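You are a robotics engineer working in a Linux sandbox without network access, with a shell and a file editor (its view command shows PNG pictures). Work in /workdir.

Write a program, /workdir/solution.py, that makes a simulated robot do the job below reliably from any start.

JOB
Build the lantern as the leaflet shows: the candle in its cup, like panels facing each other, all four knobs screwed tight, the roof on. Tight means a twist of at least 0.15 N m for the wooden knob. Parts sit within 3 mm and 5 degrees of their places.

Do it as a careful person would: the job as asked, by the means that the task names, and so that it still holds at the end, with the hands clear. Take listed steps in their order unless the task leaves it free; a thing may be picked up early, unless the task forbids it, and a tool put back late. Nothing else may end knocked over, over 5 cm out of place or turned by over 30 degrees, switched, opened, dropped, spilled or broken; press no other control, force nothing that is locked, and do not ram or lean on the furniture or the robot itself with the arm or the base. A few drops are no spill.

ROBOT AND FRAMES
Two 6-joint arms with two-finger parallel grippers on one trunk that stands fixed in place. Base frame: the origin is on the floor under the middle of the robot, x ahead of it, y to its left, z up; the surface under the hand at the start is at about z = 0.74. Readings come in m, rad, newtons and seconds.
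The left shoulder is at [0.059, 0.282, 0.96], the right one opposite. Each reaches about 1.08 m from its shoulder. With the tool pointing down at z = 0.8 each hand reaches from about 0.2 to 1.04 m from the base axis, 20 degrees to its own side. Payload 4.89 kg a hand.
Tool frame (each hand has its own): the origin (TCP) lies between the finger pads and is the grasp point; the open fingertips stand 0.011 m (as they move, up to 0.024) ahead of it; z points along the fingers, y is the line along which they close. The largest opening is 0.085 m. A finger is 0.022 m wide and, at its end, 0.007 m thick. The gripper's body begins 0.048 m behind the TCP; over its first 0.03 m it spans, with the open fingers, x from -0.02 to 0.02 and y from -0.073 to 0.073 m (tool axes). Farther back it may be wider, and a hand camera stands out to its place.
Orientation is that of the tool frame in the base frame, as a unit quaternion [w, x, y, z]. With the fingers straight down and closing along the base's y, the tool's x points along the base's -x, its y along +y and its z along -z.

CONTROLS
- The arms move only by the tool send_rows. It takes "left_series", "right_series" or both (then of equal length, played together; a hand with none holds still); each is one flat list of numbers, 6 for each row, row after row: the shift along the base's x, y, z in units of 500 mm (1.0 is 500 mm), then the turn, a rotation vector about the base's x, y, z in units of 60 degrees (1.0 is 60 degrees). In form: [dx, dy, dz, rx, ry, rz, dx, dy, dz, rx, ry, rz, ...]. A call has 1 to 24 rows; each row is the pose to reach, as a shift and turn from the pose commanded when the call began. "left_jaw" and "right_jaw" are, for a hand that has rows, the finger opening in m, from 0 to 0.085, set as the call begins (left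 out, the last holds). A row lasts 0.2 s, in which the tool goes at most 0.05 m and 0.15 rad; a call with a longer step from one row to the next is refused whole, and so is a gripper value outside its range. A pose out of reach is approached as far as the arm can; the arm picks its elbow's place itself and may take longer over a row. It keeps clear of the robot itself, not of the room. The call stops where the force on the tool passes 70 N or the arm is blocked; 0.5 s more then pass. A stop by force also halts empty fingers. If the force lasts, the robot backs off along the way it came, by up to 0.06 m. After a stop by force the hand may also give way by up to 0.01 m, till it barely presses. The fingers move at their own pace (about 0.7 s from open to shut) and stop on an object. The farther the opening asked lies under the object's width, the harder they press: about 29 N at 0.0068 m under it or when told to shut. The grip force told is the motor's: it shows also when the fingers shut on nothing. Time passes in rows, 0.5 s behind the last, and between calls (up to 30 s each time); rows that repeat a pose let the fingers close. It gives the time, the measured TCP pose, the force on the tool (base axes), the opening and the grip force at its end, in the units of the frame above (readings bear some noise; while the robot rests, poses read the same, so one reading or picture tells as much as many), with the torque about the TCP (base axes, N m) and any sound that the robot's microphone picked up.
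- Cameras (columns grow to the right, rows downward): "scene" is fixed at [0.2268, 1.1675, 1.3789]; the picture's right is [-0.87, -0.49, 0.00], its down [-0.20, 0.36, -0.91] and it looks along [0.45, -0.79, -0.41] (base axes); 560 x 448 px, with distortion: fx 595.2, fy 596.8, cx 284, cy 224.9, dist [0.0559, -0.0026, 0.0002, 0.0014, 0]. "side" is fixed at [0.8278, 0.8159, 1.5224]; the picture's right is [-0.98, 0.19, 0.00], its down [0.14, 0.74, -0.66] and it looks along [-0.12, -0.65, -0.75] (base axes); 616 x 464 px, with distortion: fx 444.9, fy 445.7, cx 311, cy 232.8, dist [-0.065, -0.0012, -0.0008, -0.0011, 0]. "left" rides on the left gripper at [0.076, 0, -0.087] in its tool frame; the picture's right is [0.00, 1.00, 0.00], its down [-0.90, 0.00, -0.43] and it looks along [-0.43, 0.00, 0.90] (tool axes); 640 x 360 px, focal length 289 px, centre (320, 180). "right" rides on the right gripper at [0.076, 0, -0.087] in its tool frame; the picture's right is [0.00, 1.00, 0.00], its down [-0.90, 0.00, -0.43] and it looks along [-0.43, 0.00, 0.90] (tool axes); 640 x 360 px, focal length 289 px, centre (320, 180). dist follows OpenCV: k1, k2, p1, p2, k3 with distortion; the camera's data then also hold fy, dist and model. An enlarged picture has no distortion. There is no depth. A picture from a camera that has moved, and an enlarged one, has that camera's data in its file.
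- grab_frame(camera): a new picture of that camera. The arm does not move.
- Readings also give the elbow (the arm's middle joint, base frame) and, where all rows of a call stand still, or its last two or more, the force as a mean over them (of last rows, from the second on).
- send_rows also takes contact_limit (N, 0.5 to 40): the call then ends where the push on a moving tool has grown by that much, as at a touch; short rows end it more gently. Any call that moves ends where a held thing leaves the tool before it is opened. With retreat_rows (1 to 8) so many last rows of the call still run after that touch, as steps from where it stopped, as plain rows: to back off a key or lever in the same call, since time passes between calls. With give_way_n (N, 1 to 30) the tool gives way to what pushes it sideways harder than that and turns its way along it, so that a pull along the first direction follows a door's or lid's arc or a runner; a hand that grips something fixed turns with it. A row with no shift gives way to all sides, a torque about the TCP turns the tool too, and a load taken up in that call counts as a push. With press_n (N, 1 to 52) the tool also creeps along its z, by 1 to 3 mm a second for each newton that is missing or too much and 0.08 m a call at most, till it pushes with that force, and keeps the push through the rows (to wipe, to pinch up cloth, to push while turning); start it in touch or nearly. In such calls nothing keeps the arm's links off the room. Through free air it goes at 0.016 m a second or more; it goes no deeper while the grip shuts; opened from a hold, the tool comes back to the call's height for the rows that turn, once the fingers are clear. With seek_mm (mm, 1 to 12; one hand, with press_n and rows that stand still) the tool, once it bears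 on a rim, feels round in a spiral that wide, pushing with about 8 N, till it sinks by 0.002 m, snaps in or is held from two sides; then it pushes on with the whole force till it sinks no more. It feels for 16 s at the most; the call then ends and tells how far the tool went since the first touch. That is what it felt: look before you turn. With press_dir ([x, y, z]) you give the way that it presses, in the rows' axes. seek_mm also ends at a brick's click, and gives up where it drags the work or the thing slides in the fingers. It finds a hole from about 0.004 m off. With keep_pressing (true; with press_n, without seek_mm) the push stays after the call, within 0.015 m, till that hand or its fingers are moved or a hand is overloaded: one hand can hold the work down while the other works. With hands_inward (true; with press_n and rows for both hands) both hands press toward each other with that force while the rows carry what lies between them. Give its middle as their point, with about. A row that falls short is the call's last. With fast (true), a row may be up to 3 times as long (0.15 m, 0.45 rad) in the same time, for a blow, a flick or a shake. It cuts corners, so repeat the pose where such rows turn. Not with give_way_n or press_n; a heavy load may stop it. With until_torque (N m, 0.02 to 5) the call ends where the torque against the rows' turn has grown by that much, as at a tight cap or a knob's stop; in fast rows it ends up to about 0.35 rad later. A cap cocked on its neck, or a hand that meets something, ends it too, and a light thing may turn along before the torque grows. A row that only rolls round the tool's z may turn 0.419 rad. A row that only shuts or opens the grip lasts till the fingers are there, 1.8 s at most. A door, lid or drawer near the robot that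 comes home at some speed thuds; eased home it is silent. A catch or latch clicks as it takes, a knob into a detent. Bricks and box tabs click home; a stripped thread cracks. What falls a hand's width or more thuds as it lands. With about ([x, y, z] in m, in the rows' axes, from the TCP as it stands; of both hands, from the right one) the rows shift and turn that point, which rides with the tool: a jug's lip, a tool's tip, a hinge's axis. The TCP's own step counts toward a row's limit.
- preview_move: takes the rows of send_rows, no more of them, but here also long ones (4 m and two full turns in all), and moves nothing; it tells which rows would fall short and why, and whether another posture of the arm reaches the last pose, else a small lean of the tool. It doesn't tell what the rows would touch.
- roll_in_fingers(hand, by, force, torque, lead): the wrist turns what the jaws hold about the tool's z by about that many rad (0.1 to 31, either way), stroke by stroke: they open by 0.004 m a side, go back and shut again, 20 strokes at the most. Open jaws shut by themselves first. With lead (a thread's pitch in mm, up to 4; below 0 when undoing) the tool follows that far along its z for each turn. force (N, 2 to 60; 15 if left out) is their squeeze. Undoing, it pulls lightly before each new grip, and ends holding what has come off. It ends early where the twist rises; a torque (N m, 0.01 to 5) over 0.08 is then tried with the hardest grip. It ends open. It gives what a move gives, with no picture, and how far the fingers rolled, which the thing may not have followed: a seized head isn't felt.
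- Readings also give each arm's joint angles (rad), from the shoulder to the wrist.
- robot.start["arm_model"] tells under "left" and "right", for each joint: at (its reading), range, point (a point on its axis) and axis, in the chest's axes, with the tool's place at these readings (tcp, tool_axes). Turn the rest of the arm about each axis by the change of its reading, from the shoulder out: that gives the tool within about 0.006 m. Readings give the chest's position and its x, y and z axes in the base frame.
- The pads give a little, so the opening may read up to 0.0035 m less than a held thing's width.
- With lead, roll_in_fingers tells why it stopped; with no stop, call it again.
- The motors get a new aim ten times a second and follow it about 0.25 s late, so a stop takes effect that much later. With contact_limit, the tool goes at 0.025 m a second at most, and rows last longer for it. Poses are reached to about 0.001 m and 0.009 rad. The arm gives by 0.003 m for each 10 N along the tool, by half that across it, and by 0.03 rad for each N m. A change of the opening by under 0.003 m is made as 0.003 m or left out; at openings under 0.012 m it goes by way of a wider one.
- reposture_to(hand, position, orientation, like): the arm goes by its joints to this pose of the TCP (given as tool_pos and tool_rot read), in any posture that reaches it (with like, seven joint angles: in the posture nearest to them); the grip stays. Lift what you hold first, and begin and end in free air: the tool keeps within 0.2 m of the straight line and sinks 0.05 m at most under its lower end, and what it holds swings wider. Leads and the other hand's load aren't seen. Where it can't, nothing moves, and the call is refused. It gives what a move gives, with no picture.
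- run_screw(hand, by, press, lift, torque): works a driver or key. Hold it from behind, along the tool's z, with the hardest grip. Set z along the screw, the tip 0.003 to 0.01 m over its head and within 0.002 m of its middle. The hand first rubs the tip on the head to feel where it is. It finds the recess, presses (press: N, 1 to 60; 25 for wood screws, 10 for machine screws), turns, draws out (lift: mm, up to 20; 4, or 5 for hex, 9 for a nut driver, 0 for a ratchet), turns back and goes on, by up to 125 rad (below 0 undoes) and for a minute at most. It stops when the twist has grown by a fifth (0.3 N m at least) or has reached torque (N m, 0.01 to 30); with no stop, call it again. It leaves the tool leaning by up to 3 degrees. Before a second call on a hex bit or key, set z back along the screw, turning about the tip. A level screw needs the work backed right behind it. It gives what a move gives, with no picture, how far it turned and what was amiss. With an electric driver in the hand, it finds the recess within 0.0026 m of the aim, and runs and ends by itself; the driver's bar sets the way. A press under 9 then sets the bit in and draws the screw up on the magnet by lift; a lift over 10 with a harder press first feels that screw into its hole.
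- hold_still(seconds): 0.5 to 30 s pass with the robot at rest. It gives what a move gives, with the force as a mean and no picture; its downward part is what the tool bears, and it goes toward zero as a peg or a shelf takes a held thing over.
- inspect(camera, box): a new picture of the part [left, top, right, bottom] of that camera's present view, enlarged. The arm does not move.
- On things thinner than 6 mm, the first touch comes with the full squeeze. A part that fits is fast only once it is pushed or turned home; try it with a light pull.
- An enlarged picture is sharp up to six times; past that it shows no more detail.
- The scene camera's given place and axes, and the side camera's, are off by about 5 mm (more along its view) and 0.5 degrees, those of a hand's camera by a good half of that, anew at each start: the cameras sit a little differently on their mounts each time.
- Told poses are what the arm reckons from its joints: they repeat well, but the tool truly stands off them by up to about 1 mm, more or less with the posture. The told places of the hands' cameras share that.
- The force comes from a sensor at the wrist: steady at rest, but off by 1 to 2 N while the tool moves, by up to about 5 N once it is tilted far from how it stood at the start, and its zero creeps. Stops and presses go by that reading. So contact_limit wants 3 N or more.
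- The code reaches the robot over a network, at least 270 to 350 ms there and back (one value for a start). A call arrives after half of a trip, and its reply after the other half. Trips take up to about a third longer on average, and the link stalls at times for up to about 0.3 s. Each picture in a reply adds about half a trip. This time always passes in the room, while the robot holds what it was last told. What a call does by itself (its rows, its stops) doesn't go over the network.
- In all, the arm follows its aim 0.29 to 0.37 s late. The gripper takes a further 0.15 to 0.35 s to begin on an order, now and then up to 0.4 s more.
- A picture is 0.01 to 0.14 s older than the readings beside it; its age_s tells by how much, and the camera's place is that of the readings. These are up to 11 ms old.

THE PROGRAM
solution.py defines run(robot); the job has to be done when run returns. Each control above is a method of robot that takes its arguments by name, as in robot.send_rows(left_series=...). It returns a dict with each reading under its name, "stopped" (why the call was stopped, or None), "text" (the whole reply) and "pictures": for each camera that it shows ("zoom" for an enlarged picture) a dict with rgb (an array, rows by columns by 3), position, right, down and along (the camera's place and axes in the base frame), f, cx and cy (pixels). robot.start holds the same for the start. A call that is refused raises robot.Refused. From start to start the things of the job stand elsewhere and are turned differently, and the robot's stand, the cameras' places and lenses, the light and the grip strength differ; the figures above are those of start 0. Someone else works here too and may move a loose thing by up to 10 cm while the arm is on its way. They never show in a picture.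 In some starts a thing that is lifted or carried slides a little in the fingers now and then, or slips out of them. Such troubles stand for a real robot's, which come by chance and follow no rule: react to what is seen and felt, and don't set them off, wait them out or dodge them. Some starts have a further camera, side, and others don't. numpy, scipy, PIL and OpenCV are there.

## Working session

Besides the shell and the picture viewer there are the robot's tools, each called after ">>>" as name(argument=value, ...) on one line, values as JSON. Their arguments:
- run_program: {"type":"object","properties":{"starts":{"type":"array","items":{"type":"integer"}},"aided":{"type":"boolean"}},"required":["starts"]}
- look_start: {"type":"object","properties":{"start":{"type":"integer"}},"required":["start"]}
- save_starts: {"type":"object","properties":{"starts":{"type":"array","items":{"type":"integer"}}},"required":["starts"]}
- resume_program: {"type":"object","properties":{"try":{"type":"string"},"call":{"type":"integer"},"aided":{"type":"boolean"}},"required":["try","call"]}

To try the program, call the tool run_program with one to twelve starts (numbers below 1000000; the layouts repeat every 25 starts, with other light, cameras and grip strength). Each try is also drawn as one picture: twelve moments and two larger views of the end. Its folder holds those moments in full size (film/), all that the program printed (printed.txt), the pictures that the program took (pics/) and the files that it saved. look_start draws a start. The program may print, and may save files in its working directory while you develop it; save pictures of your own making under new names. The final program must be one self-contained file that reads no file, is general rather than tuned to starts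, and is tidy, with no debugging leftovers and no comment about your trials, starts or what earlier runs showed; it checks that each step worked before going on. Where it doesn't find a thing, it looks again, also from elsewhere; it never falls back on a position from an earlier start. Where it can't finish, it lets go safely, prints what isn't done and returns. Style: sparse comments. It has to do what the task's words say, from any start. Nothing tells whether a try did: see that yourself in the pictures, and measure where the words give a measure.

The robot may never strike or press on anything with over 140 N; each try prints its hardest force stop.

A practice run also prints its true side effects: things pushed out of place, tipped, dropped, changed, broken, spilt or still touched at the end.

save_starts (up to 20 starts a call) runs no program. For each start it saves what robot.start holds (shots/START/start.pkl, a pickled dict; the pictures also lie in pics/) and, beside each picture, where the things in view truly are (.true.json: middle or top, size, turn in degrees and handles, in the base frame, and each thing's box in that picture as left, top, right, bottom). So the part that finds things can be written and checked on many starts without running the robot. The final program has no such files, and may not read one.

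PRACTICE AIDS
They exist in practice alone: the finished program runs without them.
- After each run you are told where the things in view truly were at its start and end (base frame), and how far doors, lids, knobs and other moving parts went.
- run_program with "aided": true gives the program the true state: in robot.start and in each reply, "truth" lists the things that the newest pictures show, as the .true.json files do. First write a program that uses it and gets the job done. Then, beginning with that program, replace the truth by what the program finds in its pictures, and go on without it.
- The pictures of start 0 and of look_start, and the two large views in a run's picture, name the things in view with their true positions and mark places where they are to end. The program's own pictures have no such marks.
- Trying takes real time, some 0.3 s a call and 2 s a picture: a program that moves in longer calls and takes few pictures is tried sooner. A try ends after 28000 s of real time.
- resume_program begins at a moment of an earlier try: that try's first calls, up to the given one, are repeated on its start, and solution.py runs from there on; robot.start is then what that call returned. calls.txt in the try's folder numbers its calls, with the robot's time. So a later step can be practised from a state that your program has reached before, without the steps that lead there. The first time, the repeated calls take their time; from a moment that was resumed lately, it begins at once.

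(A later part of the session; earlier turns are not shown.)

```bash
cd /workdir; cat src/a_geometry.py src/b_parts.py
```

```text
"""Builds the lantern kit: cup, candle, posts, panels, top frame, knobs and roof."""
import collections
import contextlib
import copy
import functools
import itertools
import re

import cv2
import numpy as np
from scipy import ndimage
from scipy.spatial import ConvexHull
from scipy.spatial.transform import Rotation

MM = 0.001
DEG = np.pi / 180
TABLE = 0.74
HANDS = ("left", "right")
UP = np.array([0.0, 0.0, 1.0])


# ---------------------------------------------------------------- poses

def pose(position=(0, 0, 0), turn=(0, 0, 0)):
    T = np.eye(4)
    T[:3, :3] = Rotation.from_rotvec(turn).as_matrix()
    T[:3, 3] = position
    return T


def shift(x=0.0, y=0.0, z=0.0):
    T = np.eye(4)
    T[:3, 3] = x, y, z
    return T


def turn_about(axis, angle):
    i, j = (axis + 1) % 3, (axis + 2) % 3
    T = np.eye(4)
    T[i, i] = T[j, j] = np.cos(angle)
    T[j, i] = np.sin(angle)
    T[i, j] = -T[j, i]
    return T


def rot_x(angle):
    return turn_about(0, angle)


def rot_y(angle):
    return turn_about(1, angle)


def rot_z(angle):
    return turn_about(2, angle)


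def inv(T):
    out = np.eye(4)
    out[:3, :3] = T[:3, :3].T
    out[:3, 3] = -T[:3, :3].T @ T[:3, 3]
    return out


def apply(T, points):
    return np.asarray(points) @ T[:3, :3].T + T[:3, 3]


def offset(A, B):
    """Shift and turn that take A to B, in the axes both are given in."""
    return np.r_[B[:3, 3] - A[:3, 3], Rotation.from_matrix(B[:3, :3] @ A[:3, :3].T).as_rotvec()]


def moved(T, twist):
    out = pose(turn=twist[3:]) @ T
    out[:3, 3] = T[:3, 3] + twist[:3]
    return out


def spun(T, point, turn):
    """The pose turned about a point of its own, by a rotation vector in the world's axes."""
    return moved(T @ shift(*point), np.r_[0, 0, 0, turn]) @ shift(*-point)


def raised(T, height):
    return shift(z=height) @ T


def heading(T):
    return np.arctan2(T[1, 0], T[0, 0])


def lean(T):
    return np.arccos(np.clip(T[2, 2], -1, 1))


def wrap(angle, period=2 * np.pi):
    return (angle + period / 2) % period - period / 2


def dot(a, b):
    return np.einsum("...i,...i", a, b)


def norm(v):
    return np.sqrt(dot(v, v))


# ---------------------------------------------------------------- shapes

def ring(radius, z, sides=32, at=(0, 0)):
    a = (np.arange(sides) + 0.5) * 2 * np.pi / sides
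    return np.c_[at[0] + radius * np.cos(a), at[1] + radius * np.sin(a), np.full(sides, z)]


def square(side, z, at=(0, 0)):
    return ring(side / np.sqrt(2), z, 4, at)


def box(xs, ys, zs):
    return np.array(list(itertools.product(xs, ys, zs)), float)


def loop(points):
    return list(zip(points, np.roll(points, -1, axis=0)))


def facets(*rings):
    """The edges of a faceted body through these rings."""
    return sum((loop(r) for r in rings), []) + [e for a, b in zip(rings, rings[1:]) for e in zip(a, b)]


def quarters(points):
    return [apply(rot_z(k * np.pi / 2), points) for k in range(4)]


def bounding_planes(vertices):
    planes = ConvexHull(vertices).equations
    return planes[np.unique(planes.round(6), axis=0, return_index=True)[1]]


class Shape:
    """A rigid part, given in mm: convex solids, crisp edges, and upright cones whose outline shows."""

    def __init__(self, solids, edges=(), cones=(), spacing=3.0, period=90):
        self.solids = [np.asarray(vertices, float) * MM for vertices in solids]
        self.cones = np.array(cones, float).reshape(-1, 6) * MM
        self.spacing = spacing * MM
        self.period = period * DEG
        planes = [bounding_planes(vertices) for vertices in self.solids]
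        self.vertices, self.planes = np.vstack(self.solids), np.vstack(planes)
        self.first_vertices, self.first_planes = (np.cumsum([0] + [len(p) for p in parts[:-1]])
                                                  for parts in (self.solids, planes))
        self.middle = (self.vertices.min(0) + self.vertices.max(0)) / 2
        self.radius = norm(self.vertices - self.middle).max()
        self.height = self.vertices[:, 2].max()
        self.points, self.tangents = self.sample(np.reshape(edges, (-1, 2, 3)) * MM)

    def sample(self, edges):
        """Evenly spaced points on these edges, and their tangents."""
        spans = edges[:, 1] - edges[:, 0]
        counts = (norm(spans) / self.spacing + 0.37).astype(int).clip(1)
        edge = np.repeat(np.arange(len(edges)), counts)
        shares = (np.arange(len(edge)) - (np.cumsum(counts) - counts)[edge] + 0.5) / counts[edge]
        return edges[edge, 0] + shares[:, None] * spans[edge], (spans / norm(spans)[:, None])[edge]

    def hides(self, eye, points, margin):
        """Which points the shape, grown by the margin, hides from the eye."""
        normals = self.planes[:, :3]
        rates = (normals @ (points - eye).T).astype(np.float32) + np.float32(1e-12)
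        crossings = (margin - normals @ eye - self.planes[:, 3]).astype(np.float32)[:, None] / rates
        entries, exits = crossings * (rates < 0), np.where(rates > 0, crossings, 1)
        hidden = np.zeros(len(points), bool)
        for a, b in itertools.pairwise([*self.first_planes, None]):
            hidden |= entries[a:b].max(0, initial=0) < exits[a:b].min(0, initial=1)
        return hidden

    def distance(self, points):
        return np.maximum.reduceat(points @ self.planes[:, :3].T + self.planes[:, 3], self.first_planes, -1).min(-1)

    def separations(self, other, T):
        """How far each solid of the other shape, at pose T, stays beyond a face of each of these."""
        heights = self.planes[:, :3] @ apply(T, other.vertices).T + self.planes[:, 3:]
        return np.maximum.reduceat(np.minimum.reduceat(heights, other.first_vertices, 1), self.first_planes, 0)

    def outline(self, eye):
        """Points and tangents of the edges that are seen from eye (in the shape's frame)."""
        points, tangents = self.points, self.tangents
        if len(self.cones):
            x, y, r0, z0, r1, z1 = self.cones.T
            cosines = (r0 + (r1 - r0) * (eye[2] - z0) / (z1 - z0)) / np.hypot(eye[0] - x, eye[1] - y).clip(1e-9)
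            a = np.arctan2(eye[1] - y, eye[0] - x) + np.outer([-1, 1], np.arccos(cosines.clip(-1, 1)))
            ends = np.array([[x + r * np.cos(a), y + r * np.sin(a), z + 0 * a] for r, z in ((r0, z0), (r1, z1))])
            flanks = self.sample(ends.transpose(2, 3, 0, 1)[:, np.abs(cosines) < 1].reshape(-1, 2, 3))
            points, tangents = np.vstack([points, flanks[0]]), np.vstack([tangents, flanks[1]])
        rays = points - eye
        seen = ~self.hides(eye, points, -0.1 * MM) & (dot(rays, tangents) ** 2 < 0.9775 * dot(rays, rays))
        return points[seen], tangents[seen]


def joined(bodies, period=90):
    """One shape of several upright ones, each given with its pose."""
    whole = Shape([apply(T, solid) / MM for shape, T in bodies for solid in shape.solids], period=period)
    whole.points = np.vstack([apply(T, shape.points) for shape, T in bodies])
    whole.tangents = np.vstack([shape.tangents @ T[:3, :3].T for shape, T in bodies])
    whole.cones = np.vstack([shape.cones + [T[0, 3], T[1, 3], 0, T[2, 3], 0, T[2, 3]] for shape, T in bodies])
    return whole


def gap(a, A, b, B):
    """A lower bound on the distance between two shapes."""
    T = inv(A) @ B
    rough = norm(apply(T, b.middle) - a.middle) - a.radius - b.radius
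    return rough if rough > 0.03 else np.maximum(a.separations(b, T), b.separations(a, inv(T)).T).min()


def lowest(shape, T):
    return (shape.vertices @ T[2, :3]).min() + T[2, 3]


def highest(shape, T):
    return (shape.vertices @ T[2, :3]).max() + T[2, 3]


def line(A, B, step=0.035, turn=0.11):
    """Poses on the straight way from A (left out) to B."""
    twist = offset(A, B)
    count = int(max(norm(twist[:3]) / step, norm(twist[3:]) / turn)) + 1
    return [moved(A, twist * (k + 1) / count) for k in range(count)]


def subdivided(poses, step, turn=0.11):
    """The way through these poses (the first left out) in short steps."""
    return [T for A, B in itertools.pairwise(poses) for T in line(A, B, step, turn)]


# ---------------------------------------------------------------- the gripper and the kit

MOUNT = shift(0.0763, 0, -0.0872) @ rot_y(-25.48 * DEG) @ rot_z(np.pi / 2)


def fingertip(opening):
    """How far the fingertips stand ahead of the tool's origin."""
    return np.sqrt(0.0572 ** 2 - (opening / 2 - 0.005) ** 2) - 0.0327


def finger_solids(opening_mm):
    y, tip = opening_mm / 2, fingertip(opening_mm * MM) / MM
    knuckle = 62 + 8 * (opening_mm / 85) ** 0.5
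    finger = [box((-11, 11), (y, y + 7), (tip - 37.5, tip)),
              box((-8, 8), (y + 7, y + 13.5), (tip - 40, tip - 6)),
              np.vstack([box((-14, 14), (y + 3, y + 14), (tip - 39,)), box((-18, 18), (y + 2, y + 34), (tip - 48,)),
                         box((-20, 20), (6, knuckle), (-62 - y / 2, -78 - y / 3))])]
    return finger + [v * [1, -1, 1] for v in finger]


@functools.cache
def fingers(opening_mm):
    return Shape(finger_solids(opening_mm))


@functools.cache
def gripper(opening_mm):
    """Fingers, palm, wrist and camera in the tool frame."""
    palm = np.vstack([box((-20, 20), (-20, 20), (-48,)), box((-20, 20), (-42, 42), (-75, -100))])
    wrist = np.vstack([ring(39, -99, 12), ring(41, -300, 12)])
    camera = np.vstack([box((64, 99), (-13, 13), (-82, -115)), box((36,), (-6, 6), (-115, -128))])
    return Shape(finger_solids(opening_mm) + [palm, wrist, camera, box((-56, -30), (-15, 15), (-82, -121))])


def make_pads():
    """The edges of the wide open finger pads that the hand's own camera sees."""
    a = np.linspace(0, np.pi / 2, 4)
    corner = np.c_[6.4 + 4.55 * np.cos(a), 0 * a, 5.45 + 4.55 * np.sin(a)]
    rim = np.vstack([(10.95, 0, -27.5), corner, corner[::-1] * [-1, 1, 1], (-10.95, 0, -14)])
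    edges = []
    for side in (1, -1):
        face, inner, outer = (rim + [0, side * y, 0] for y in (42.92, 44.64, 49.72))
        edges += loop(face)[4:9] + [inner[:2], outer[:2], (inner[0], outer[0]), (inner[2], outer[2])]
    return Shape([box((-20, 20), (-20, 20), (-200, -160))], edges, spacing=1.2)


PADS = make_pads()

RODS = square(108.2, 0)[:, :2]
BOARD, ROD_TOP, RACK_DEPTH = 26.0, 150.0, 18.0
CANDLE_HEIGHT, POST_LENGTH, PANEL_HEIGHT, FRAME_HEIGHT = 59.2, 110.0, 105.0, 12.0


def make_base():
    solids = [box((-80, 80), (-80, 80), (0, 2)), box((-78.2, 78.2), (-78.2, 78.2), (2, BOARD))]
    edges = facets(square(156.4, 2), square(156.4, BOARD)) + loop(square(159.4, 0)) + loop(ring(26.8, BOARD))
    cones = []
    for at in RODS:
        solids.append(np.vstack([ring(2.6, BOARD, 12, at), ring(2.6, ROD_TOP, 12, at)]))
        edges += loop(square(25.2, BOARD, at)) + loop(ring(2.3, ROD_TOP, 12, at)) + loop(ring(2.95, 143, 12, at))
        cones += [(*at, 2.6, BOARD, 2.6, 143), (*at, 2.95, 143, 2.95, 149)]
    return Shape(solids, edges, cones, spacing=4)


def make_stub():
    """The end of a rod where it stands out of the top frame."""
    tip = ring(2, 6, 24)
    return Shape([np.vstack([ring(3.07, 0, 24), ring(3.07, 5, 24), tip])], loop(tip),
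                 [(0, 0, 3.07, 0, 3.07, 5), (0, 0, 3.07, 5, 2, 6)], spacing=0.4, period=0)


def make_cup():
    edges = loop(ring(26, 0)) + loop(ring(26, 18)) + loop(ring(23.2, 18))
    return Shape([np.vstack([ring(26, 0), ring(26, 18)])], edges, [(0, 0, 26, 0, 26, 18)], period=0)


def make_candle():
    foot, top = ring(21, 0), ring(20, CANDLE_HEIGHT)
    solids = [np.vstack([foot, ring(21, 58), top]), np.vstack([ring(3, 59, 8), ring(1, 76, 8)])]
    return Shape(solids, loop(foot) + loop(top), [(0, 0, 21, 0, 21, 58), (0, 0, 3.5, 66, 0.8, 76)], period=0)


def make_post():
    section = np.vstack(quarters([(12, -3.6, 0), (7, -3.6, 0), (7, 3.6, 0), (12, 3.6, 0), (12, 12, 0)]))
    solids = [box((-7, 7), (-7, 7), (0, POST_LENGTH))] + quarters(box((3.6, 12), (3.6, 12), (0, POST_LENGTH)))
    bores = loop(ring(3.67, 0, 16)) + loop(ring(3.67, POST_LENGTH, 16))
    return Shape(solids, facets(section, section + [0, 0, POST_LENGTH]) + bores, spacing=2.5)


def make_panel():
    half = np.array([(44.2, 0, 0), (46.5, 0, 2.3), (46.5, 0, PANEL_HEIGHT - 2.3), (44.2, 0, PANEL_HEIGHT)])
    layers = [np.vstack([half, half[::-1] * [-1, 1, 1]]) + [0, y, 0] for y in np.linspace(-3, 3, 9)]
    across = [edge for a, b in zip(layers[1:-2], layers[2:-1]) for edge in zip(a, b)]
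    return Shape([np.vstack(layers[::8])], loop(layers[0]) + loop(layers[8]) + across, spacing=7, period=180)


def make_open_panel(windows):
    """A panel with its windows, through which a finger fits; only those of the near face show, and not edge on."""
    plain = make_panel()
    edges = [(a, b) for window in windows for side in (1, -1) for y in (3, -3)
             for a, b in loop(np.array([(side * x, y, z) for x, z in window])) if a[0] or b[0]]
    seen = Shape([plain.vertices / MM], edges, spacing=5)
    outer = np.abs(plain.tangents[:, 1]) < 0.5
    seen.points, seen.tangents = np.vstack([seen.points, plain.points[outer]]), np.vstack([seen.tangents, plain.tangents[outer]])
    shape = Shape([box(xs, (-3, 3), (0, PANEL_HEIGHT)) for xs in ((-46.5, -31), (31, 46.5))]
                  + [box((-31, 31), (-3, 3), zs) for zs in ((0, 12.5), (92.5, PANEL_HEIGHT))], period=180)
    shape.points = seen.points[::2]
    shape.outline = lambda eye: (seen if abs(eye[1]) > 0.2 * norm(eye - plain.middle) else plain).outline(eye)
    return shape


def make_frame():
    edges = facets(square(150, 0), square(150, FRAME_HEIGHT)) + facets(square(66, 0), square(66, FRAME_HEIGHT))
    edges += sum((loop(ring(3.65, FRAME_HEIGHT, 12, at)) for at in RODS), [])
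    return Shape(quarters(box((33, 75), (-75, 75), (0, FRAME_HEIGHT))), edges, spacing=4)


def make_knob():
    rings = [ring(r, z, 8) for r, z in ((9, 0), (13.5, 6), (13.5, 19), (7, 26))]
    return Shape([np.vstack(rings)], facets(*rings) + loop(ring(3.3, 0, 24)), spacing=2, period=45)


def make_roof():
    rings = [square(76, 7), square(76, 11), square(22, 37)]
    finial = np.vstack([ring(11, 45), ring(11, 59), ring(7, 62)])
    return Shape([np.vstack(rings), finial, box((-32, 32), (-32, 32), (0, 7))], facets(*rings) + loop(ring(11, 45)),
                 [(0, 0, 11, 45, 11, 57), (0, 0, 6, 37, 6, 45)])


def make_rack():
    rings = [box((-84.5,), (-56, 56), (z,)).tolist() + box((84.5,), (56, -56), (z,)).tolist() for z in (0, 24)]
    rings = np.array(rings)
    return Shape([np.vstack(rings), box((-107, 107), (-12, 12), (0, 6))], facets(*rings), spacing=4, period=180)


def make_leaflet():
    sheet = np.array([(-74, -210, 0), (-74, 210, 0), (74, 210, 257), (74, -210, 257)])
    return Shape([np.vstack([sheet, sheet[2:] * [1, 1, 0]])], loop(sheet), spacing=8, period=360)


class Kind:
    """A sort of thing. Its colour is given against the table's; its sites are poses whose y the jaws close along.

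    The hand's camera has to stay sight (mm) away from its axis to tell how it is held. Tipped are the ways in which it
    may lie, the first with its top toward the robot. A kind with a role is another form of that kind."""

    def __init__(self, name, shape, colour, count=1, width=0.0, sites=(), bites=(), sight=0.0, tipped=(), role=None):
        self.name, self.shape, self.colour, self.count, self.width = name, shape, colour, count, width * MM
        self.role = role or self
        self.turns = np.array([rot_z(a) for a in np.arange(0, 6.28, shape.period or 15 * DEG)])
        self.upright = [(np.eye(4), shape.period)] * (role is None)
        self.tipped = [(self.resting(T), shape.period if T[2, 2] < -0.9 else 2 * np.pi) for T in tipped]
        grasps, costs = [], []
        for turn, (rank, site), flip, tilt, (shallow, bite) in itertools.product(
                self.turns, enumerate(sites), (0, np.pi), np.arange(48) * 7.5 * DEG, enumerate(bites)):
            grasp = turn @ site @ rot_y(tilt) @ rot_z(flip) @ shift(z=bite * MM - fingertip(self.width))
            if norm((grasp @ MOUNT)[:2, 3]) >= sight * MM:
                grasps.append(grasp)
                costs.append(0.1 * rank + 0.3 * shallow)
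        single = np.unique(np.round(grasps, 4) + 0.0, axis=0, return_index=True)[1]
        self.grasps, self.costs = np.array(grasps)[single], np.array(costs)[single]

    def resting(self, T):
        x, y, _ = apply(T, self.shape.middle)
        return shift(-x, -y, -lowest(self.shape, T)) @ T


def site(x=0.0, y=0.0, z=0.0):
    return shift(x * MM, y * MM, z * MM)


ON_SIDE = rot_y(-np.pi / 2)
LEAFLET = Kind("leaflet", make_leaflet(), (0.0, -0.13, -0.02))
RACK = Kind("rack", make_rack(), None)
BASE = Kind("base", make_base(), (-0.79, 0.17, -0.04), 1, 5.3,
            [site(*RODS[0], 128) @ rot_z(turn * DEG) for turn in (45, 75, 15, 135, 105, -15)], [18])
CUP = Kind("cup", make_cup(), (-0.35, -0.2, -0.03), 1, 52, [site(z=10)], [4.5, 2, -0.5])
CANDLE = Kind("candle", make_candle(), (0.04, 0.03, 0.01), 1, 42, [site(z=42)], [13, 6], tipped=[ON_SIDE])
POST = Kind("post", make_post(), (-0.19, -0.07, -0.02), 4, 24, [site(z=94)], [14, 7, 3], tipped=[ON_SIDE])
PANELS = [Kind(name, make_panel(), colour, 2, 6, [site(x, 0, 96) for x in (0, 18, -18)], [12, 6], 70)
          for name, colour in (("arched panel", (-1.1, -0.1, -0.03)), ("crossed panel", (-0.68, -0.03, 0.12)))]
ARCHED, CROSSED = PANELS
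ARCHES = [[(2.7, 12.5), (31, 12.5), (31, 45.8), (2.7, 45.8)], [(2.7, 51.3), (30.5, 51.3), (25.5, 68), (15, 82.5), (2.7, 91.5)]]
CROSS = [[(31, 18.3), (31, 86.7), (4.2, 52.5)], [(27, 92.5), (0, 57.8), (0, 92.5)], [(27, 12.5), (0, 47.2), (0, 12.5)]]
# A flat panel is taken across its border; the high site keeps a leaning finger's lower corner in the middle of a window.
FLAT = {kind: Kind(kind.name, make_open_panel(windows), colour, 2, 15.5, [site(38.75, 20, z) @ rot_z(np.pi / 2)],
                   [21, 18.3, 15.5], tipped=[ON_SIDE @ rot_z(-np.pi / 2)], role=kind)
        for kind, windows, colour, z in ((ARCHED, ARCHES, (-0.8, -0.15, -0.03), 29),
                                         (CROSSED, CROSS, (-0.3, -0.09, 0.13), 52.5))}
ASKEW = {kind: Kind(kind.name, FLAT[kind].shape, np.add(kind.colour, FLAT[kind].colour) / 2, 2, 6,
                    [site(x, 0, z) for x, z in ((0, 96), (38, 52.5), (38, 96), (38, 9), (0, 9))],
                    [12, 6], tipped=[ON_SIDE], role=kind) for kind in PANELS}
FRAME = Kind("top frame", make_frame(), (-0.65, 0.2, -0.04), 1, 42, [site(x, 54, 6) for x in (0, 10, -10)],
             [4.4, 3, 1.5, 0, -1.5])
KNOB = Kind("knob", make_knob(), (-0.06, 0.2, 0.03), 4, 25,
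            [site(z=12) @ rot_x(turn * DEG) for turn in (0, 90, 22, -22, 68, -68, 45, -45)] + [site(z=12) @ rot_z(22 * DEG)],
            [8.5, 5, 2], tipped=[ON_SIDE, rot_y(np.pi)])
ROOF = Kind("roof", make_roof(), (-0.2, -0.17, -0.03), 1, 22,
            [site(z=54) @ rot_z(turn * DEG) for turn in (0, 15, -15, 30, -30, 45)], [11, 7, 4, 1.5],
            tipped=[rot_y(-119.4 * DEG)])
REVERSIBLE = POST, CROSSED, FRAME
STUB = make_stub()
SLOTS = [site(x, 0, 6) @ rot_z(np.pi / 2) for x in (-63, -21, 21, 63)]
FULL_RACK = Kind("rack", joined([(RACK.shape, np.eye(4))] + [(ARCHED.shape, slot) for slot in SLOTS], 180), None)


def fallen_forms(kind):
    return [FLAT[kind], ASKEW[kind]] if kind in PANELS else [kind]
```

```bash
cd /workdir; cat src/c_vision.py src/d_search.py
```

```text
# ---------------------------------------------------------------- pictures and model fitting

MOUNT_SPREAD = np.array([3 * MM] * 3 + [0.3 * DEG] * 3)
RESTING = np.array([0.02, 0.02, 0.001, 0.002, 0.002, 0.3])
PERCHED = np.array([0.02, 0.02, 0.004, 0.06, 0.06, 0.3])


def tint(rgb):
    return np.log(rgb + 12)


class View:
    """A hand camera's picture, with the tool's pose and the camera's true place on the tool."""

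    def __init__(self, picture, mount, opening):
        told = np.eye(4)
        told[:3, :3] = Rotation.from_matrix(np.c_[picture["right"], picture["down"], picture["along"]]).as_matrix()
        told[:3, 3] = picture["position"]
        self.tool = told @ inv(MOUNT)
        self.mount = mount
        self.fingers = fingers(round(max(opening, 0) / MM))
        self.f = picture["f"]
        self.centre = np.array([picture["cx"], picture["cy"]]) - 0.5
        self.size = np.array(picture["rgb"].shape[1::-1])
        image = cv2.GaussianBlur(picture["rgb"].astype(np.float32), (0, 0), 0.8)
        self.image = (256 * image).astype(np.uint16)
        self.edges, self.noise = self.find_edges(image)

    @property
    def camera(self):
        return self.tool @ self.mount

    def in_tool(self):
        """The same picture, with the tool's frame for the world."""
        view = copy.copy(self)
        view.tool = np.eye(4)
        return view

    def project(self, points):
        q = apply(inv(self.camera), points)
        return q[..., :2] / np.maximum(q[..., 2:], 1e-4) * self.f + self.centre

    def scale(self, point):
        """Pixels to the metre at this point."""
        return self.f / max(apply(inv(self.camera), point)[2], 0.02)

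    def shows(self, pixels, border=3):
        return (pixels > border).all(-1) & (pixels < self.size - 1 - border).all(-1)

    def read(self, pixels):
        grid = pixels.reshape(len(pixels), -1, 2).astype(np.float32)
        out = np.vstack([cv2.remap(self.image, grid[k:k + 30000], None, cv2.INTER_LINEAR, borderMode=cv2.BORDER_REPLICATE)
                         for k in range(0, len(grid), 30000)])
        return out.reshape(*pixels.shape[:-1], 3) / np.float32(256)

    def find_edges(self, image):
        """Thin edges as unit vectors of twice their normal's angle, and the noise in the gradient."""
        gx, gy = (cv2.Sobel(image, cv2.CV_32F, *d, scale=1 / 8) for d in ((1, 0), (0, 1)))
        double = np.dstack([dot(gx, gx) - dot(gy, gy), 2 * dot(gx, gy)])
        power = norm(double) + 1e-6
        noise = max(1.0, 3 * float(np.sqrt(np.quantile(power[::4, ::4], 0.3))))
        angle = np.arctan2(double[..., 1], double[..., 0]) / 2
        x, y = np.meshgrid(*(np.arange(n, dtype=np.float32) for n in self.size))
        ridge = np.ones(power.shape, bool)
        for s in (-1, 1):
            ridge &= power >= cv2.remap(power, x + s * np.cos(angle), y + s * np.sin(angle), cv2.INTER_LINEAR)
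        return (double * (127 * ridge / (power + 4 * noise ** 2))[..., None]).round().astype(np.int8), noise

    def free_of(self, solids):
        """The pixels that show none of these convex solids."""
        free = np.ones(self.image.shape[:2], np.uint8)
        for solid in solids:
            cv2.fillConvexPoly(free, cv2.convexHull(self.project(solid).clip(-2e4, 2e4).astype(np.int32)), 0)
        return cv2.erode(free, np.ones((2 * int(self.f / 100) + 1,) * 2, np.uint8))

    def free_of_gripper(self):
        return self.free_of([apply(self.tool, solid) for solid in self.fingers.solids])

    def bare(self):
        """The pixels that show empty table top, and the table's colour."""
        colours = tint(cv2.GaussianBlur(self.image / np.float32(256), (0, 0), 0.8))
        slope = np.sqrt(sum(cv2.Sobel(colours, cv2.CV_32F, *d, scale=1 / 8) ** 2 for d in ((1, 0), (0, 1))).mean(2))
        smooth = (slope < max(0.012, 4 * np.quantile(slope[::4, ::4], 0.1))) * self.free_of_gripper
        count, labels, stats, _ = cv2.connectedComponentsWithStats(cv2.erode(smooth, np.ones((3, 3))), connectivity=4)
        pixels = self.project(grid(0.5, 0.01) * [0.4, 1, 1] + [0.85, 0, TABLE])
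        x, y = pixels[self.shows(pixels)].astype(int).T
        votes = np.bincount(labels[y, x], minlength=count) * (np.arange(count) > 0)
        table = np.median(colours[labels == votes.argmax()][::7], axis=0)
        bare = np.zeros(count, np.uint8)
        for label in np.flatnonzero((stats[:, 4] > 1500) & (votes > 0)):
            bare[label] = np.std(np.median(colours[labels == label][::7], axis=0) - table) < 0.02
        return bare[labels], table

    def lookup(self, mask, points):
        pixels = self.project(points)
        x, y = np.moveaxis(np.round(pixels).clip(0, self.size - 1).astype(int), -1, 0)
        return self.shows(pixels) & (mask[y, x] > 0)

    def normals(self, points, tangents):
        along = self.project(points + 1e-4 * tangents) - self.project(points)
        return along[:, ::-1] * [1, -1] / np.maximum(norm(along), 1e-9)[:, None]

    def nearest_edges(self, pixels, normals, reach):
        """Distance along each normal to the best edge, and how clear that edge is (0 to 1)."""
        steps = np.arange(-2 * np.ceil(reach) - 3, 2 * np.ceil(reach) + 4) / 2
        tangents = normals[:, ::-1] * [1, -1]
        grid = (pixels[:, None, None] + steps[:, None, None] * normals[:, None, None]
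                + np.arange(-2, 3)[:, None] * tangents[:, None, None])
        profile = self.read(grid).mean(2)
        slope = norm(profile[:, 2:] - profile[:, :-2])
        before, here, after = slope[:, :-2], slope[:, 1:-1], slope[:, 2:]
        steps = steps[2:-2]
        merit = (here >= after) * (here > before) * here / (here + 6 * self.noise) * np.exp(-(steps / reach) ** 2)
        best = np.arange(len(pixels)), merit.argmax(1)
        before, here, after = before[best], here[best], after[best]
        distance = steps[best[1]] + 0.25 * ((before - after) / np.minimum(before - 2 * here + after, -1e-6)).clip(-1, 1)
        return distance, (merit[best] > 0) * here ** 2 / (here ** 2 + (1.5 * self.noise) ** 2)


@functools.lru_cache(20)
def edge_field(view, blur, masked):
    """A view's edges spread over some pixels, in bytes about 128; the third channel tells where the picture counts."""
    free = view.free_of_gripper.copy() if masked else np.ones_like(view.free_of_gripper)
    free[[0, -1]] = free[:, [0, -1]] = 0
    spread = cv2.GaussianBlur((view.edges * free[..., None]).astype(np.float32), (0, 0), blur) * float(2.5 * blur / 127)
    return (np.dstack([spread * (free / np.maximum(norm(spread), 1))[..., None], free]) * 127 + 128.5).astype(np.uint8)


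def in_line(eye, middle, radius, others):
    """Those of the others that may come between the eye and a ball."""
    if not others:
        return []
    sight, toward = middle - eye, np.array([apply(T, shape.middle) for shape, T in others]) - eye
    shares = (toward @ sight / (sight @ sight)).clip(0, 1)
    misses = 0.8 * norm(toward - np.outer(shares, sight)) - radius * shares
    return [body for body, miss in zip(others, misses) if miss < body[0].radius]


def visible_outline(view, shape, T, others):
    eye = view.camera[:3, 3]
    points, tangents = shape.outline(apply(inv(T), eye))
    world = apply(T, points)
    seen = view.shows(view.project(world))
    for other, P in in_line(eye, apply(T, shape.middle), shape.radius, others + [(view.fingers, view.tool)] * (shape is not PADS)):
        back = inv(P)
        seen[seen] = ~other.hides(apply(back, eye), apply(back, world[seen]), 0.7 * MM)
    return points[seen], tangents[seen]


def edge_support(view, points, tangents, shifts, blur, masked):
    """Summed edge response, and the number of points that count, for each shift of an outline."""
    field = edge_field(view, 2 ** (round(2 * np.log2(max(blur, 0.8))) / 2), masked)
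    nx, ny = view.normals(points + shifts.mean(0), tangents).T.astype(np.float32)
    back = inv(view.camera)
    a, b = apply(back, points).astype(np.float32), (shifts @ back[:3, :3].T).astype(np.float32)
    zoom = np.float32(view.f) / np.maximum(a[:, 2] + b[:, 2:], np.float32(0.01))
    u, v = ((a[:, k] + b[:, k:k + 1]) * zoom + np.float32(view.centre[k]) for k in (0, 1))
    found = cv2.remap(field, u, v, cv2.INTER_LINEAR, borderValue=(128, 128, 128)) - np.float32(128)
    return (found[..., 0] @ (nx * nx - ny * ny) + found[..., 1] @ (2 * nx * ny)) / 127, found[..., 2].sum(1) / 127


def best_guess(views, shape, guesses, shifts, step, others, masked=True, most=300):
    """Of all the guessed poses, each under all the shifts, the one that most edges agree with, and its merit."""
    best, top = guesses[0], -np.inf
    for T in guesses:
        support, count = np.zeros(len(shifts)), np.zeros(len(shifts))
        for view in views:
            points, tangents = visible_outline(view, shape, T, others)
            if len(points) > 4:
                thin = slice(None, None, 1 + len(points) // most)
                s, n = edge_support(view, apply(T, points[thin]), tangents[thin] @ T[:3, :3].T, shifts,
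                                    0.6 * step * view.scale(apply(T, shape.middle)), masked)
                support += s
                count += n
        merit = support / np.maximum(count, max(0.7 * count.max(), 0.2 * min(len(shape.points), most) * len(views)))
        if merit.max() > top:
            best, top = shift(*shifts[merit.argmax()]) @ T, merit.max()
    return best, top


def grid(reach, step, a=(1, 0, 0), b=(0, 1, 0)):
    ticks = np.arange(-round(reach / step), round(reach / step) + 1) * step
    return (ticks[:, None, None] * np.asarray(a) + ticks[:, None] * np.asarray(b)).reshape(-1, 3)


class Matches:
    """Edge points of a shape, each with the line in the picture that it was found on."""

    def __init__(self, view, shape, T, others, reach):
        self.view = view
        self.points, tangents = visible_outline(view, shape, T, others)
        if not len(self.points):
            return
        world = apply(T, self.points)
        pixels = view.project(world)
        self.normals = view.normals(world, tangents @ T[:3, :3].T)
        reach = max(2.0, reach * view.scale(world.mean(0)))
        distance, self.clear = view.nearest_edges(pixels, self.normals, reach)
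        self.lines = (pixels * self.normals).sum(1) + distance
        self.width = reach / 2

    def equations(self, T):
        """Residuals (pixels), their weights, and their change with the point's place."""
        camera = self.view.camera
        world = apply(T, self.points)
        q = apply(inv(camera), world)
        residual = self.lines - (self.view.project(world) * self.normals).sum(1)
        slope = np.c_[self.normals, -(self.normals * q[:, :2]).sum(1) / q[:, 2]] * self.view.f / q[:, 2:]
        return residual, self.clear / (1 + (residual / self.width) ** 2) ** 2, slope @ camera[:3, :3].T, world


class Fit:
    """A shape's pose, fitted to the edges in some views; quality is the share of its edges found."""

    def __init__(self, views, shape, T, spread=RESTING, others=(), reach=1.5 * MM, prior=None):
        prior = T if prior is None else prior
        stiffness = np.diag(spread ** -2.0)
        stiffness[3:, 3:] += (not shape.period) * 1e6 * np.outer(T[:3, 2], T[:3, 2])
        self.pose, self.quality, self.count = T, 0.0, 0
        for share in (1, 0.7, 0.45, 0.3, 0.2):
            self.matches = [m for m in (Matches(v, shape, self.pose, list(others), share * reach) for v in views)
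                            if len(m.points)]
            if not self.matches:
                return
            for _ in range(3):
                A, b = stiffness.copy(), stiffness @ offset(self.pose, prior)
                for match in self.matches:
                    residual, weight, slope, world = match.equations(self.pose)
                    J = np.c_[slope, np.cross(world - self.pose[:3, 3], slope)]
                    A += J.T @ (J * weight[:, None]) / 2
                    b += J.T @ (weight * residual) / 2
                self.pose = moved(self.pose, np.linalg.solve(A, b))
        for match in self.matches:
            match.trust = match.equations(self.pose)[1]
        weights = np.concatenate([m.trust for m in self.matches])
        self.quality, self.count = weights.mean(), len(weights)


def locate(views, shape, T, reach, swing, others=(), spread=RESTING):
    """Fits a shape that lies within reach (m) and swing (rad) of pose T, at that height."""
    others = list(others)
    step = max(reach / 14, 0.6 * MM, 0.8 / max(v.scale(T[:3, 3]) for v in views))
    while True:
        width = max(norm(shape.vertices[:, :2]).max(), shape.radius * np.sin(lean(T)))
        turns = round(swing * width / step / 1.5)
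        guesses = [spun(T, shape.middle, k * swing / max(turns, 1) * UP) for k in range(-turns, turns + 1)]
        T = best_guess(views, shape, guesses, grid(reach, step), step, others)[0]
        if step <= 1.5 * MM:
            return Fit(views, shape, T, spread, others, 1.5 * step + 0.5 * MM)
        reach, swing, step = 2 * step, min(swing, 3 * step / width), max(step / 3, 1.2 * MM)


def calibrate(mount, groups):
    """Corrects a camera's mount (in place) from groups of fits; each group saw one thing at rest."""
    poses = [fits[0].pose for fits, _, _ in groups]
    size = 6 + 6 * len(groups)
    for width in (30, 10, 4, 2, 1.5, 1.5):
        A, b = np.zeros((size, size)), np.zeros(size)
        A[:6, :6] = np.diag(MOUNT_SPREAD ** -2.0)
        b[:6] = A[:6, :6] @ offset(mount, MOUNT)
        for k, (fits, prior, spread) in enumerate(groups):
            own = np.arange(6 + 6 * k, 12 + 6 * k)
            A[own, own] = spread ** -2.0
            b[own] = spread ** -2.0 * offset(poses[k], prior)
            both = np.r_[0:6, own]
            for fit in fits:
                for match in fit.matches:
                    residual, _, slope, world = match.equations(poses[k])
                    weight = match.trust / (1 + (residual / width) ** 2) * 30 / max(match.trust.sum(), 30)
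                    tool, eye = match.view.tool[:3, :3], match.view.camera[:3, 3]
                    J = np.c_[-slope @ tool, -np.cross(world - eye, slope) @ tool,
                              slope, np.cross(world - poses[k][:3, 3], slope)]
                    A[np.ix_(both, both)] += J.T @ (J * weight[:, None])
                    b[both] += J.T @ (weight * residual)
        change = np.linalg.solve(A, b)
        mount[:] = moved(mount, change[:6])
        poses = [moved(T, change[6 + 6 * k:12 + 6 * k]) for k, T in enumerate(poses)]
    return poses


def fit_pads(views):
    """Finds the open pads in the hand's own pictures, as a group for calibrate."""
    views = [v.in_tool() for v in views]
    spread = np.array([3 * MM] * 3 + [0.3 * DEG] * 3)
    guesses = [best_guess(views, PADS, [shift(z=z)], grid(13 * MM, 0.6 * MM), 0.6 * MM, [], masked=False)[0]
               for z in np.arange(-12, 13, 1.5) * MM]
    best = max((Fit(views, PADS, T, spread, reach=0.8 * MM) for T in guesses), key=lambda fit: fit.quality)
    return [Fit(views, PADS, best.pose, spread, reach=0.6 * MM)], np.eye(4), np.array([0.1 * MM] * 3 + [0.002] * 3)


# ---------------------------------------------------------------- finding things

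CELL = 3 * MM
CELLS = np.dstack(np.meshgrid(np.arange(0.45, 1.35, CELL), np.arange(-0.9, 0.9, CELL), [TABLE], indexing="ij"))
TINT_AXES = np.array([[1, 1, 1], [3, 0, -3], [-1.5, 3, -1.5]]) / 3
TINT_SPREAD = np.array([0.35, 0.07, 0.04])
CUBE = box(*[(0, -1, 1)] * 3)


def likeness(view, kind, rgb):
    if kind.colour is None:
        return 1.0
    return np.exp(-0.5 * norm(((tint(rgb) - view.bare[1]) @ TINT_AXES.T - kind.colour) / TINT_SPREAD) ** 2)


def colour_match(views, kind, T, others):
    """How well the colour inside a shape's outline suits its kind (0 to 1)."""
    shape, shares = kind.role.shape, []
    for view in views:
        points = visible_outline(view, shape, T, others)[0]
        if len(points) > 10:
            pixels = view.project(apply(T, shape.middle + 0.8 * (points - shape.middle)))
            shares.append(likeness(view, kind, np.median(view.read(pixels), axis=0)))
    return np.median(shares) if shares else 0.0


def score(views, kind, fit, others):
    """How surely a fit shows a thing of this kind, from its edges and its colour."""
    shown = min(1, fit.count / (0.6 * len(kind.shape.points)))
    return fit.quality * shown * np.sqrt(colour_match(views, kind, fit.pose, others))


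def footprint(shape, T):
    """The bounding lines of a shape's shadow on the table."""
    return ConvexHull(apply(T, shape.vertices)[:, :2]).equations


def outside(lines, points):
    return (points[..., :2] @ lines[:, :2].T + lines[:, 2]).max(-1)


def clear_views(views, point, others, most=5):
    """The nearest views in which nothing hides this point."""
    def clear(view):
        eye = view.camera[:3, 3]
        return view.lookup(view.free_of_gripper, point) and not any(
            shape.hides(apply(inv(T), eye), apply(inv(T), [point]), 0)[0] for shape, T in in_line(eye, point, 0, others))

    return list(itertools.islice(filter(clear, sorted(views, key=lambda view: -view.scale(point))), most))


def flame_first(views, T, others):
    """The pose of a lying candle, turned end for end if the yellow flame shows at its other end."""
    end_for_end = site(z=CANDLE_HEIGHT) @ rot_y(np.pi)

    def yellowness(P):
        flame = apply(P, np.outer(CANDLE_HEIGHT + np.array([4, 6, 8]), UP * MM))
        seen = clear_views(views, flame[1], others + [(CANDLE.shape, P @ end_for_end)])
        return np.median([((tint(v.read(v.project(flame))) - v.bare[1]) @ TINT_AXES[1]).max() for v in seen] or 0.2)

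    return max(T, T @ end_for_end, key=yellowness)


def narrowed(view, kind, reach, others):
    """The view with only the edges that border on the kind's colour, and the pixels far from that colour.

    Others of the kind don't count."""
    twins = [apply(T, shape.vertices) for shape, T in others if shape is kind.role.shape]
    suits = np.sqrt(likeness(view, kind, view.image / 256)) * view.free_of(twins)
    view = copy.copy(view)
    view.edges = view.edges * cv2.dilate(suits, np.ones((5, 5)))[..., None]
    return view, (ndimage.distance_transform_edt(cv2.erode(suits, np.ones((3, 3))) < 0.5) > reach) * view.free_of_gripper


def attitudes(kind, step):
    """All the ways a kind may lie, a step (m) apart at its rim, in sets that differ only in their heading."""
    shape = kind.shape
    quarter = int(np.ceil(np.pi / 2 * shape.radius / step))
    spins = 2 * int(np.ceil(shape.period * norm(shape.vertices[:, :2]).max() / step / 2)) or 1
    for pitch in np.arange(1 + quarter * (1 if kind.role in REVERSIBLE else 2)) * np.pi / 2 / quarter:
        turns = np.linspace(0, 2 * np.pi, 1 + int(4 * quarter * np.sin(pitch)), endpoint=False)
        for spin in np.arange(spins) * shape.period / spins:
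            rest = kind.resting(rot_y(pitch) @ rot_z(spin))
            yield [rot_z(turn) @ rest for turn in turns]


class Survey:
    """Views of the whole table, where in them it is bare, and for each kind what may be one, with its score."""

    def __init__(self, views):
        self.views = views
        self.candidates = collections.defaultdict(list)
        bare = sum(v.lookup(v.bare[0], CELLS).astype(int) for v in views)
        rows, columns = (np.flatnonzero((bare >= 2).sum(axis) > 0.15 / CELL) for axis in (1, 0))
        self.corners = CELLS[rows[0], columns[0], :2] - 4 * MM, CELLS[rows[-1], columns[-1], :2] + 4 * MM
        self.room = ndimage.distance_transform_edt(bare == 0) * CELL
        self.room[((CELLS[..., :2] < self.corners[0]) | (CELLS[..., :2] > self.corners[1])).any(-1)] = 0

    def spots(self, kind, rest, stride, others):
        """The cells where a thing may lie: not bare, not taken by another, and of its colour."""
        inner = -footprint(kind.shape, rest)[:, 2].max()
        spots = CELLS[::stride, ::stride][self.room[::stride, ::stride] > 0.8 * inner]
        for other in others:
            spots = spots[outside(footprint(*other), spots) > 0.5 * inner]
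        if len(spots) and stride == 1:
            middles = spots + apply(rest, kind.shape.middle)
            suits = [likeness(v, kind, v.read(v.project(middles))) * v.lookup(v.free_of_gripper, middles)
                     for v in self.views]
            spots = spots[np.sort(suits, axis=0)[-2] > 0.3]
        return spots

    def search(self, kind, rests, others, tries):
        """The best fits of a kind in any of these resting poses; each has a score from edges and colour."""
        shape, guesses = kind.shape, []
        for rest, period in rests:
            width = norm(apply(rest, shape.vertices)[:, :2]).max()
            stride = 1 + (width > 0.08) + (width > 0.2)
            spots = self.spots(kind, rest, stride, others)
            tiles = np.floor(spots[:, :2] / (0.04 * stride)) @ [1000, 1]
            turns = np.linspace(0, period, 1 + int(period * width / (1.6 * stride * CELL)), endpoint=False)
            for tile in np.unique(tiles):
                middle = spots[tiles == tile].mean(0)
                near = clear_views(self.views, middle + apply(rest, shape.middle), others)
                if len(near) > 1:
                    poses = [shift(*middle) @ rot_z(turn) @ rest for turn in turns]
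                    T, merit = best_guess(near, shape, poses, spots[tiles == tile] - middle, stride * CELL, others)
                    guesses.append((merit * np.sqrt(colour_match(near, kind, T, others)), T, near,
                                    1.5 * stride * CELL / width * (period > 0)))
        fits = []
        for _, T, near, swing in sorted(guesses, key=lambda guess: -guess[0]):
            if len(fits) < tries and not any(fit.score > 0.4 and gap(shape, T, shape, fit.pose) < -3 * MM for fit in fits):
                if kind is LEAFLET:
                    near, along = self.views, np.outer(np.arange(-0.2, 0.2, 0.004), T[:3, 1])
                    T = best_guess(near, shape, [locate(near, shape, T, 6 * MM, swing).pose], along, 0.006, [])[0]
                fits.append(locate(near, shape, T, 4 * MM, swing, others))
                fits[-1].score = score(near, kind, fits[-1], others)
        return fits

    def search_near(self, kind, place, others, tries=16):
        """The best fits of a kind round a place, where it may lean on other things or lie on top of them."""
        shape, guesses, fits = kind.shape, [], []
        step = np.clip(shape.radius / 12, 3.5 * MM, 6 * MM)
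        tops = {round(apply(T, solid)[:, 2].max(), 2) for body, T in others for solid in body.solids
                if outside(footprint(body, T), place) < 0.09 and body is not LEAFLET.shape}
        middle = np.r_[place[:2], TABLE]
        views = clear_views(self.views, middle + 0.06 * UP, [], 6)
        coloured, masks = zip(*(narrowed(view, kind, 0.4 * shape.radius * view.scale(middle + 0.06 * UP), others)
                                for view in views))
        shifts = np.vstack([grid(0.12, step) + (level - TABLE) * UP for level in tops | {TABLE}])
        shifts = shifts[np.min([body.distance(apply(inv(T), middle + shifts + 0.012 * UP)) for body, T in others], axis=0) > -0.01]
        for rests in attitudes(kind, 2.4 * step):
            middles = middle + shifts + apply(rests[0], shape.middle)
            doubts = sum(view.lookup(mask, middles) for view, mask in zip(views, masks))
            likely = shifts[doubts <= max(1, doubts.min())]
            T, merit = best_guess(coloured, shape, [shift(*middle) @ rest for rest in rests], likely, step, [], most=70)
            if all(gap(shape, T, *body) > -8 * MM for body in others):
                guesses.append((merit * np.sqrt(colour_match(views, kind, T, others)), T))
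        for _, T in sorted(guesses, key=lambda guess: -guess[0])[:tries]:
            views = clear_views(self.views, apply(T, shape.middle), [], 9) or self.views
            for share in (0.7, 0.4, 0.25):
                poses = [spun(T, shape.middle, share * 1.5 * step / shape.radius * turn) for turn in CUBE]
                T = best_guess(views, shape, poses, share * step * box(*[range(-2, 3)] * 3), share * step, others)[0]
            fit = Fit(views, shape, T, PERCHED, others, 2.5 * MM)
            fit.score = score(views, kind, fit, others)
            if kind is FRAME:  # Its sheen hides its colour when it leans.
                fit.score = max(fit.score, fit.quality - 0.32)
            if kind is KNOB and all(gap(shape, fit.pose, *body) > 6 * MM for body in others):
                fit.score *= 0.8
            fits += [fit] * bool(lowest(shape, fit.pose) > TABLE - 5 * MM)
        return fits
```

```bash
cd /workdir; cat src/e_arm.py; 
```

```text
# ---------------------------------------------------------------- the arms

SHOULDER = np.array([0.06, 0.42, 0.96])
UPPER_ARM, FOREARM, SIDESTEP, WRIST, TOOL = 0.425, 0.392, 0.134, 0.1, 0.2418
DOWN = rot_y(np.pi)
ROW_UNITS = np.array([0.5] * 3 + [60 * DEG] * 3)
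WIDE_OPEN = 0.085
TURN_STEP = 0.5 * DEG


class Trouble(Exception):
    """Things are not as they were thought to be."""


class Arm:
    """The geometry of one arm, with the elbow up."""

    def __init__(self, name):
        self.name = name
        self.side = 1 if name == "left" else -1
        self.mirror = np.array([1, self.side, 1])
        self.shoulder = SHOULDER * self.mirror

    def joints(self, T):
        x, z, position = (T[..., :3, k] * self.mirror for k in (0, 2, 3))
        wrist = position - TOOL * z - SHOULDER
        swing = np.arctan2(wrist[..., 1], wrist[..., 0]) + np.arcsin(SIDESTEP / norm(wrist[..., :2]).clip(SIDESTEP))
        ahead = np.stack([np.cos(swing), np.sin(swing), 0 * swing], -1)
        across = np.cross(UP, ahead)
        link = np.cross(z, across)
        link /= norm(link).clip(1e-9)[..., None]
        out, up = dot(wrist - WRIST * link, ahead), (wrist - WRIST * link)[..., 2]
        elbow = np.arccos(((out ** 2 + up ** 2 - UPPER_ARM ** 2 - FOREARM ** 2) / (2 * UPPER_ARM * FOREARM)).clip(-1, 1))
        lift = np.arctan2(out, up) - np.arctan2(FOREARM * np.sin(elbow), UPPER_ARM + FOREARM * np.cos(elbow))
        return np.stack([swing, lift, elbow, np.arctan2(-link[..., 2], dot(link, ahead)),
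                         np.arccos(-dot(z, across).clip(-1, 1)),
                         np.arctan2(-dot(x, np.cross(link, z)), -dot(x, link))], -1)

    def forward(self, joints):
        """The tool's pose, and points along the forearm and wrist."""
        swing, lift, elbow, pitch, bend, roll = joints
        ahead = np.array([np.cos(swing), np.sin(swing), 0])
        across = np.cross(UP, ahead)
        link = np.cos(pitch) * ahead - np.sin(pitch) * UP
        z = np.sin(bend) * np.cross(across, link) - np.cos(bend) * across
        x = -np.cos(roll) * link - np.sin(roll) * np.cross(link, z)
        steps = [SHOULDER + UPPER_ARM * (np.sin(lift) * ahead + np.cos(lift) * UP)]
        steps += [FOREARM / 8 * (np.sin(lift + elbow) * ahead + np.cos(lift + elbow) * UP)] * 8
        steps += [-SIDESTEP / 3 * across] * 3 + [WRIST / 2 * link] * 2
        points = np.cumsum(steps, axis=0) * self.mirror
        x, z = x * self.mirror, z * self.mirror
        T = np.eye(4)
        T[:3] = np.c_[x, np.cross(z, x), z, points[-1] + TOOL * z]
        return T, points

    def strain(self, T):
        """0 where a pose is easy, about 1 at the end of a joint's range, infinite beyond."""
        _, _, elbow, _, bend, roll = np.moveaxis(self.joints(T), -1, 0)
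        strain = ((35 - elbow / DEG).clip(0) / 24) ** 2 + ((np.abs(roll) - 2.0).clip(0) / 1.2) ** 2
        return np.where((elbow > 10 * DEG) & (np.abs(roll) < 2.97) & (np.sin(bend) > 0.35), strain, np.inf)

    def pulled_in(self, T):
        """The pose, drawn toward the shoulder as far as it takes to reach it."""
        inward = (self.shoulder - T[:3, 3]) * [1, 1, 0]
        options = np.array([shift(*(k * 4 * MM * inward / norm(inward))) @ T for k in range(60)])
        return options[np.argmax(self.joints(options)[:, 2] > 14 * DEG)]

    def sweep(self, A, B):
        """Poses on the way from A (left out) to B, with the joints turning evenly."""
        a, b = self.joints(A), self.joints(B)
        count = int(max(norm(B[:3, 3] - A[:3, 3]) / 0.04, np.abs(b - a).max() / 0.12)) + 1
        while True:
            poses = [self.forward(a + (b - a) * k / count)[0] for k in range(count + 1)]
            if max(norm(offset(P, Q).reshape(2, 3) / [[0.042], [0.125]]).max() for P, Q in zip(poses, poses[1:])) <= 1:
                return poses[1:]
            count += 1 + count // 8


class Hand(Arm):
    """An arm with its gripper and camera; grip is the held thing's pose in the tool frame."""

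    def __init__(self, robot, name):
        super().__init__(name)
        self.robot = robot
        self.mount = MOUNT.copy()
        self.held = self.grip = None
        self.note(robot.start)

    def note(self, reply):
        w, x, y, z = reply[f"{self.name}_tool_rot"]
        self.pose = pose(reply[f"{self.name}_tool_pos"], Rotation.from_quat([x, y, z, w]).as_rotvec())
        self.opening = reply[f"{self.name}_grip_width"]
        self.force = np.array(reply[f"{self.name}_force"])
        self.torque = np.array(reply[f"{self.name}_ft_torque"])
        self.stopped = reply["stopped"]
        if self.held and self.opening < self.held.form.width - min(5 * MM, 0.7 * self.held.form.width):
            lost, self.held = self.held, None
            lost.pose = self.pose @ self.grip
            raise Trouble(f"the {lost.kind.name} slipped out of the fingers")
        return reply

    def follow(self, poses, jaw=None, **options):
        """Moves through the poses; tells whether it got to the end without a stop."""
        if jaw is not None:
            options[f"{self.name}_jaw"] = float(np.clip(jaw, 0, WIDE_OPEN))
        for k in range(0, len(poses), 22):
            rows = np.ravel([offset(self.pose, T) / ROW_UNITS for T in poses[k:k + 22]])
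            self.note(self.robot.send_rows(**{f"{self.name}_series": rows.tolist()}, **options))
            dbg(self, 'rows', len(poses[k:k + 22]), options, poses[k:k + 22][-1])  # dbg
            if self.stopped:
                return False
        return True

    def move(self, poses, **options):
        if not self.follow(poses, **options):
            raise Trouble(f"the {self.name} hand was stopped ({self.stopped})")

    def snapped(self, T):
        """The arm only takes whole millimetre steps along the tool's axes: the nearest such place to T's."""
        return self.pose @ shift(*np.round(apply(inv(self.pose), T[:3, 3]) / MM) * MM)

    def creep(self, position, step=MM, limit=6):
        """Shifts the tool straight to a position in whole steps; tells whether it got there untouched."""
        poses = [self.snapped(T) for T in line(shift(*self.pose[:3, 3]), shift(*position), 1.01 * step)]
        return self.follow(poses, contact_limit=limit)

    def square_up(self, goal):
        """Turns the tool as in goal, in the whole steps that the arm takes."""
        for _ in range(2):
            turn = np.round(offset(np.eye(4), inv(self.pose) @ goal)[3:] / TURN_STEP * 0.9) * TURN_STEP
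            if turn.any():
                level = self.pose @ pose(turn=turn)
                self.move(line(self.pose, level, turn=0.04) + [level])

    def set_jaw(self, opening):
        self.follow([self.pose], jaw=opening)

    def view(self, picture):
        return View(picture, self.mount, self.opening)

    def look(self):
        view = self.view(self.robot.grab_frame(camera=self.name)["pictures"][self.name])
        self.pose = view.tool
        return view

    def enlarge(self, box):
        return self.view(self.robot.inspect(camera=self.name, box=[int(v) for v in box])["pictures"]["zoom"])

    def close_up(self, wide, points):
        """An enlarged picture of these points, from where the wide view was just taken."""
        pixels = wide.project(points).clip(0, wide.size)
        middle, half = (pixels.max(0) + pixels.min(0)) / 2, np.ptp(pixels, axis=0) / 2 + 8
        half = wide.size * np.clip((half / wide.size).max(), 1 / 10, 1 / 2)
        middle = middle.clip(half, wide.size - half)
        return self.enlarge([*(middle - half), *(middle + half)])

    def calibrate(self):
        """Finds the camera's true place from its view of the open fingers; tells whether that worked."""
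        group = fit_pads([self.enlarge(box) for box in ((50, 205, 290, 340), (350, 205, 590, 340))])
        dbg('calibrate', self.name, group[0][0].quality)  # dbg
        if group[0][0].quality > 0.65:
            calibrate(self.mount, [group])
        return group[0][0].quality > 0.65
```

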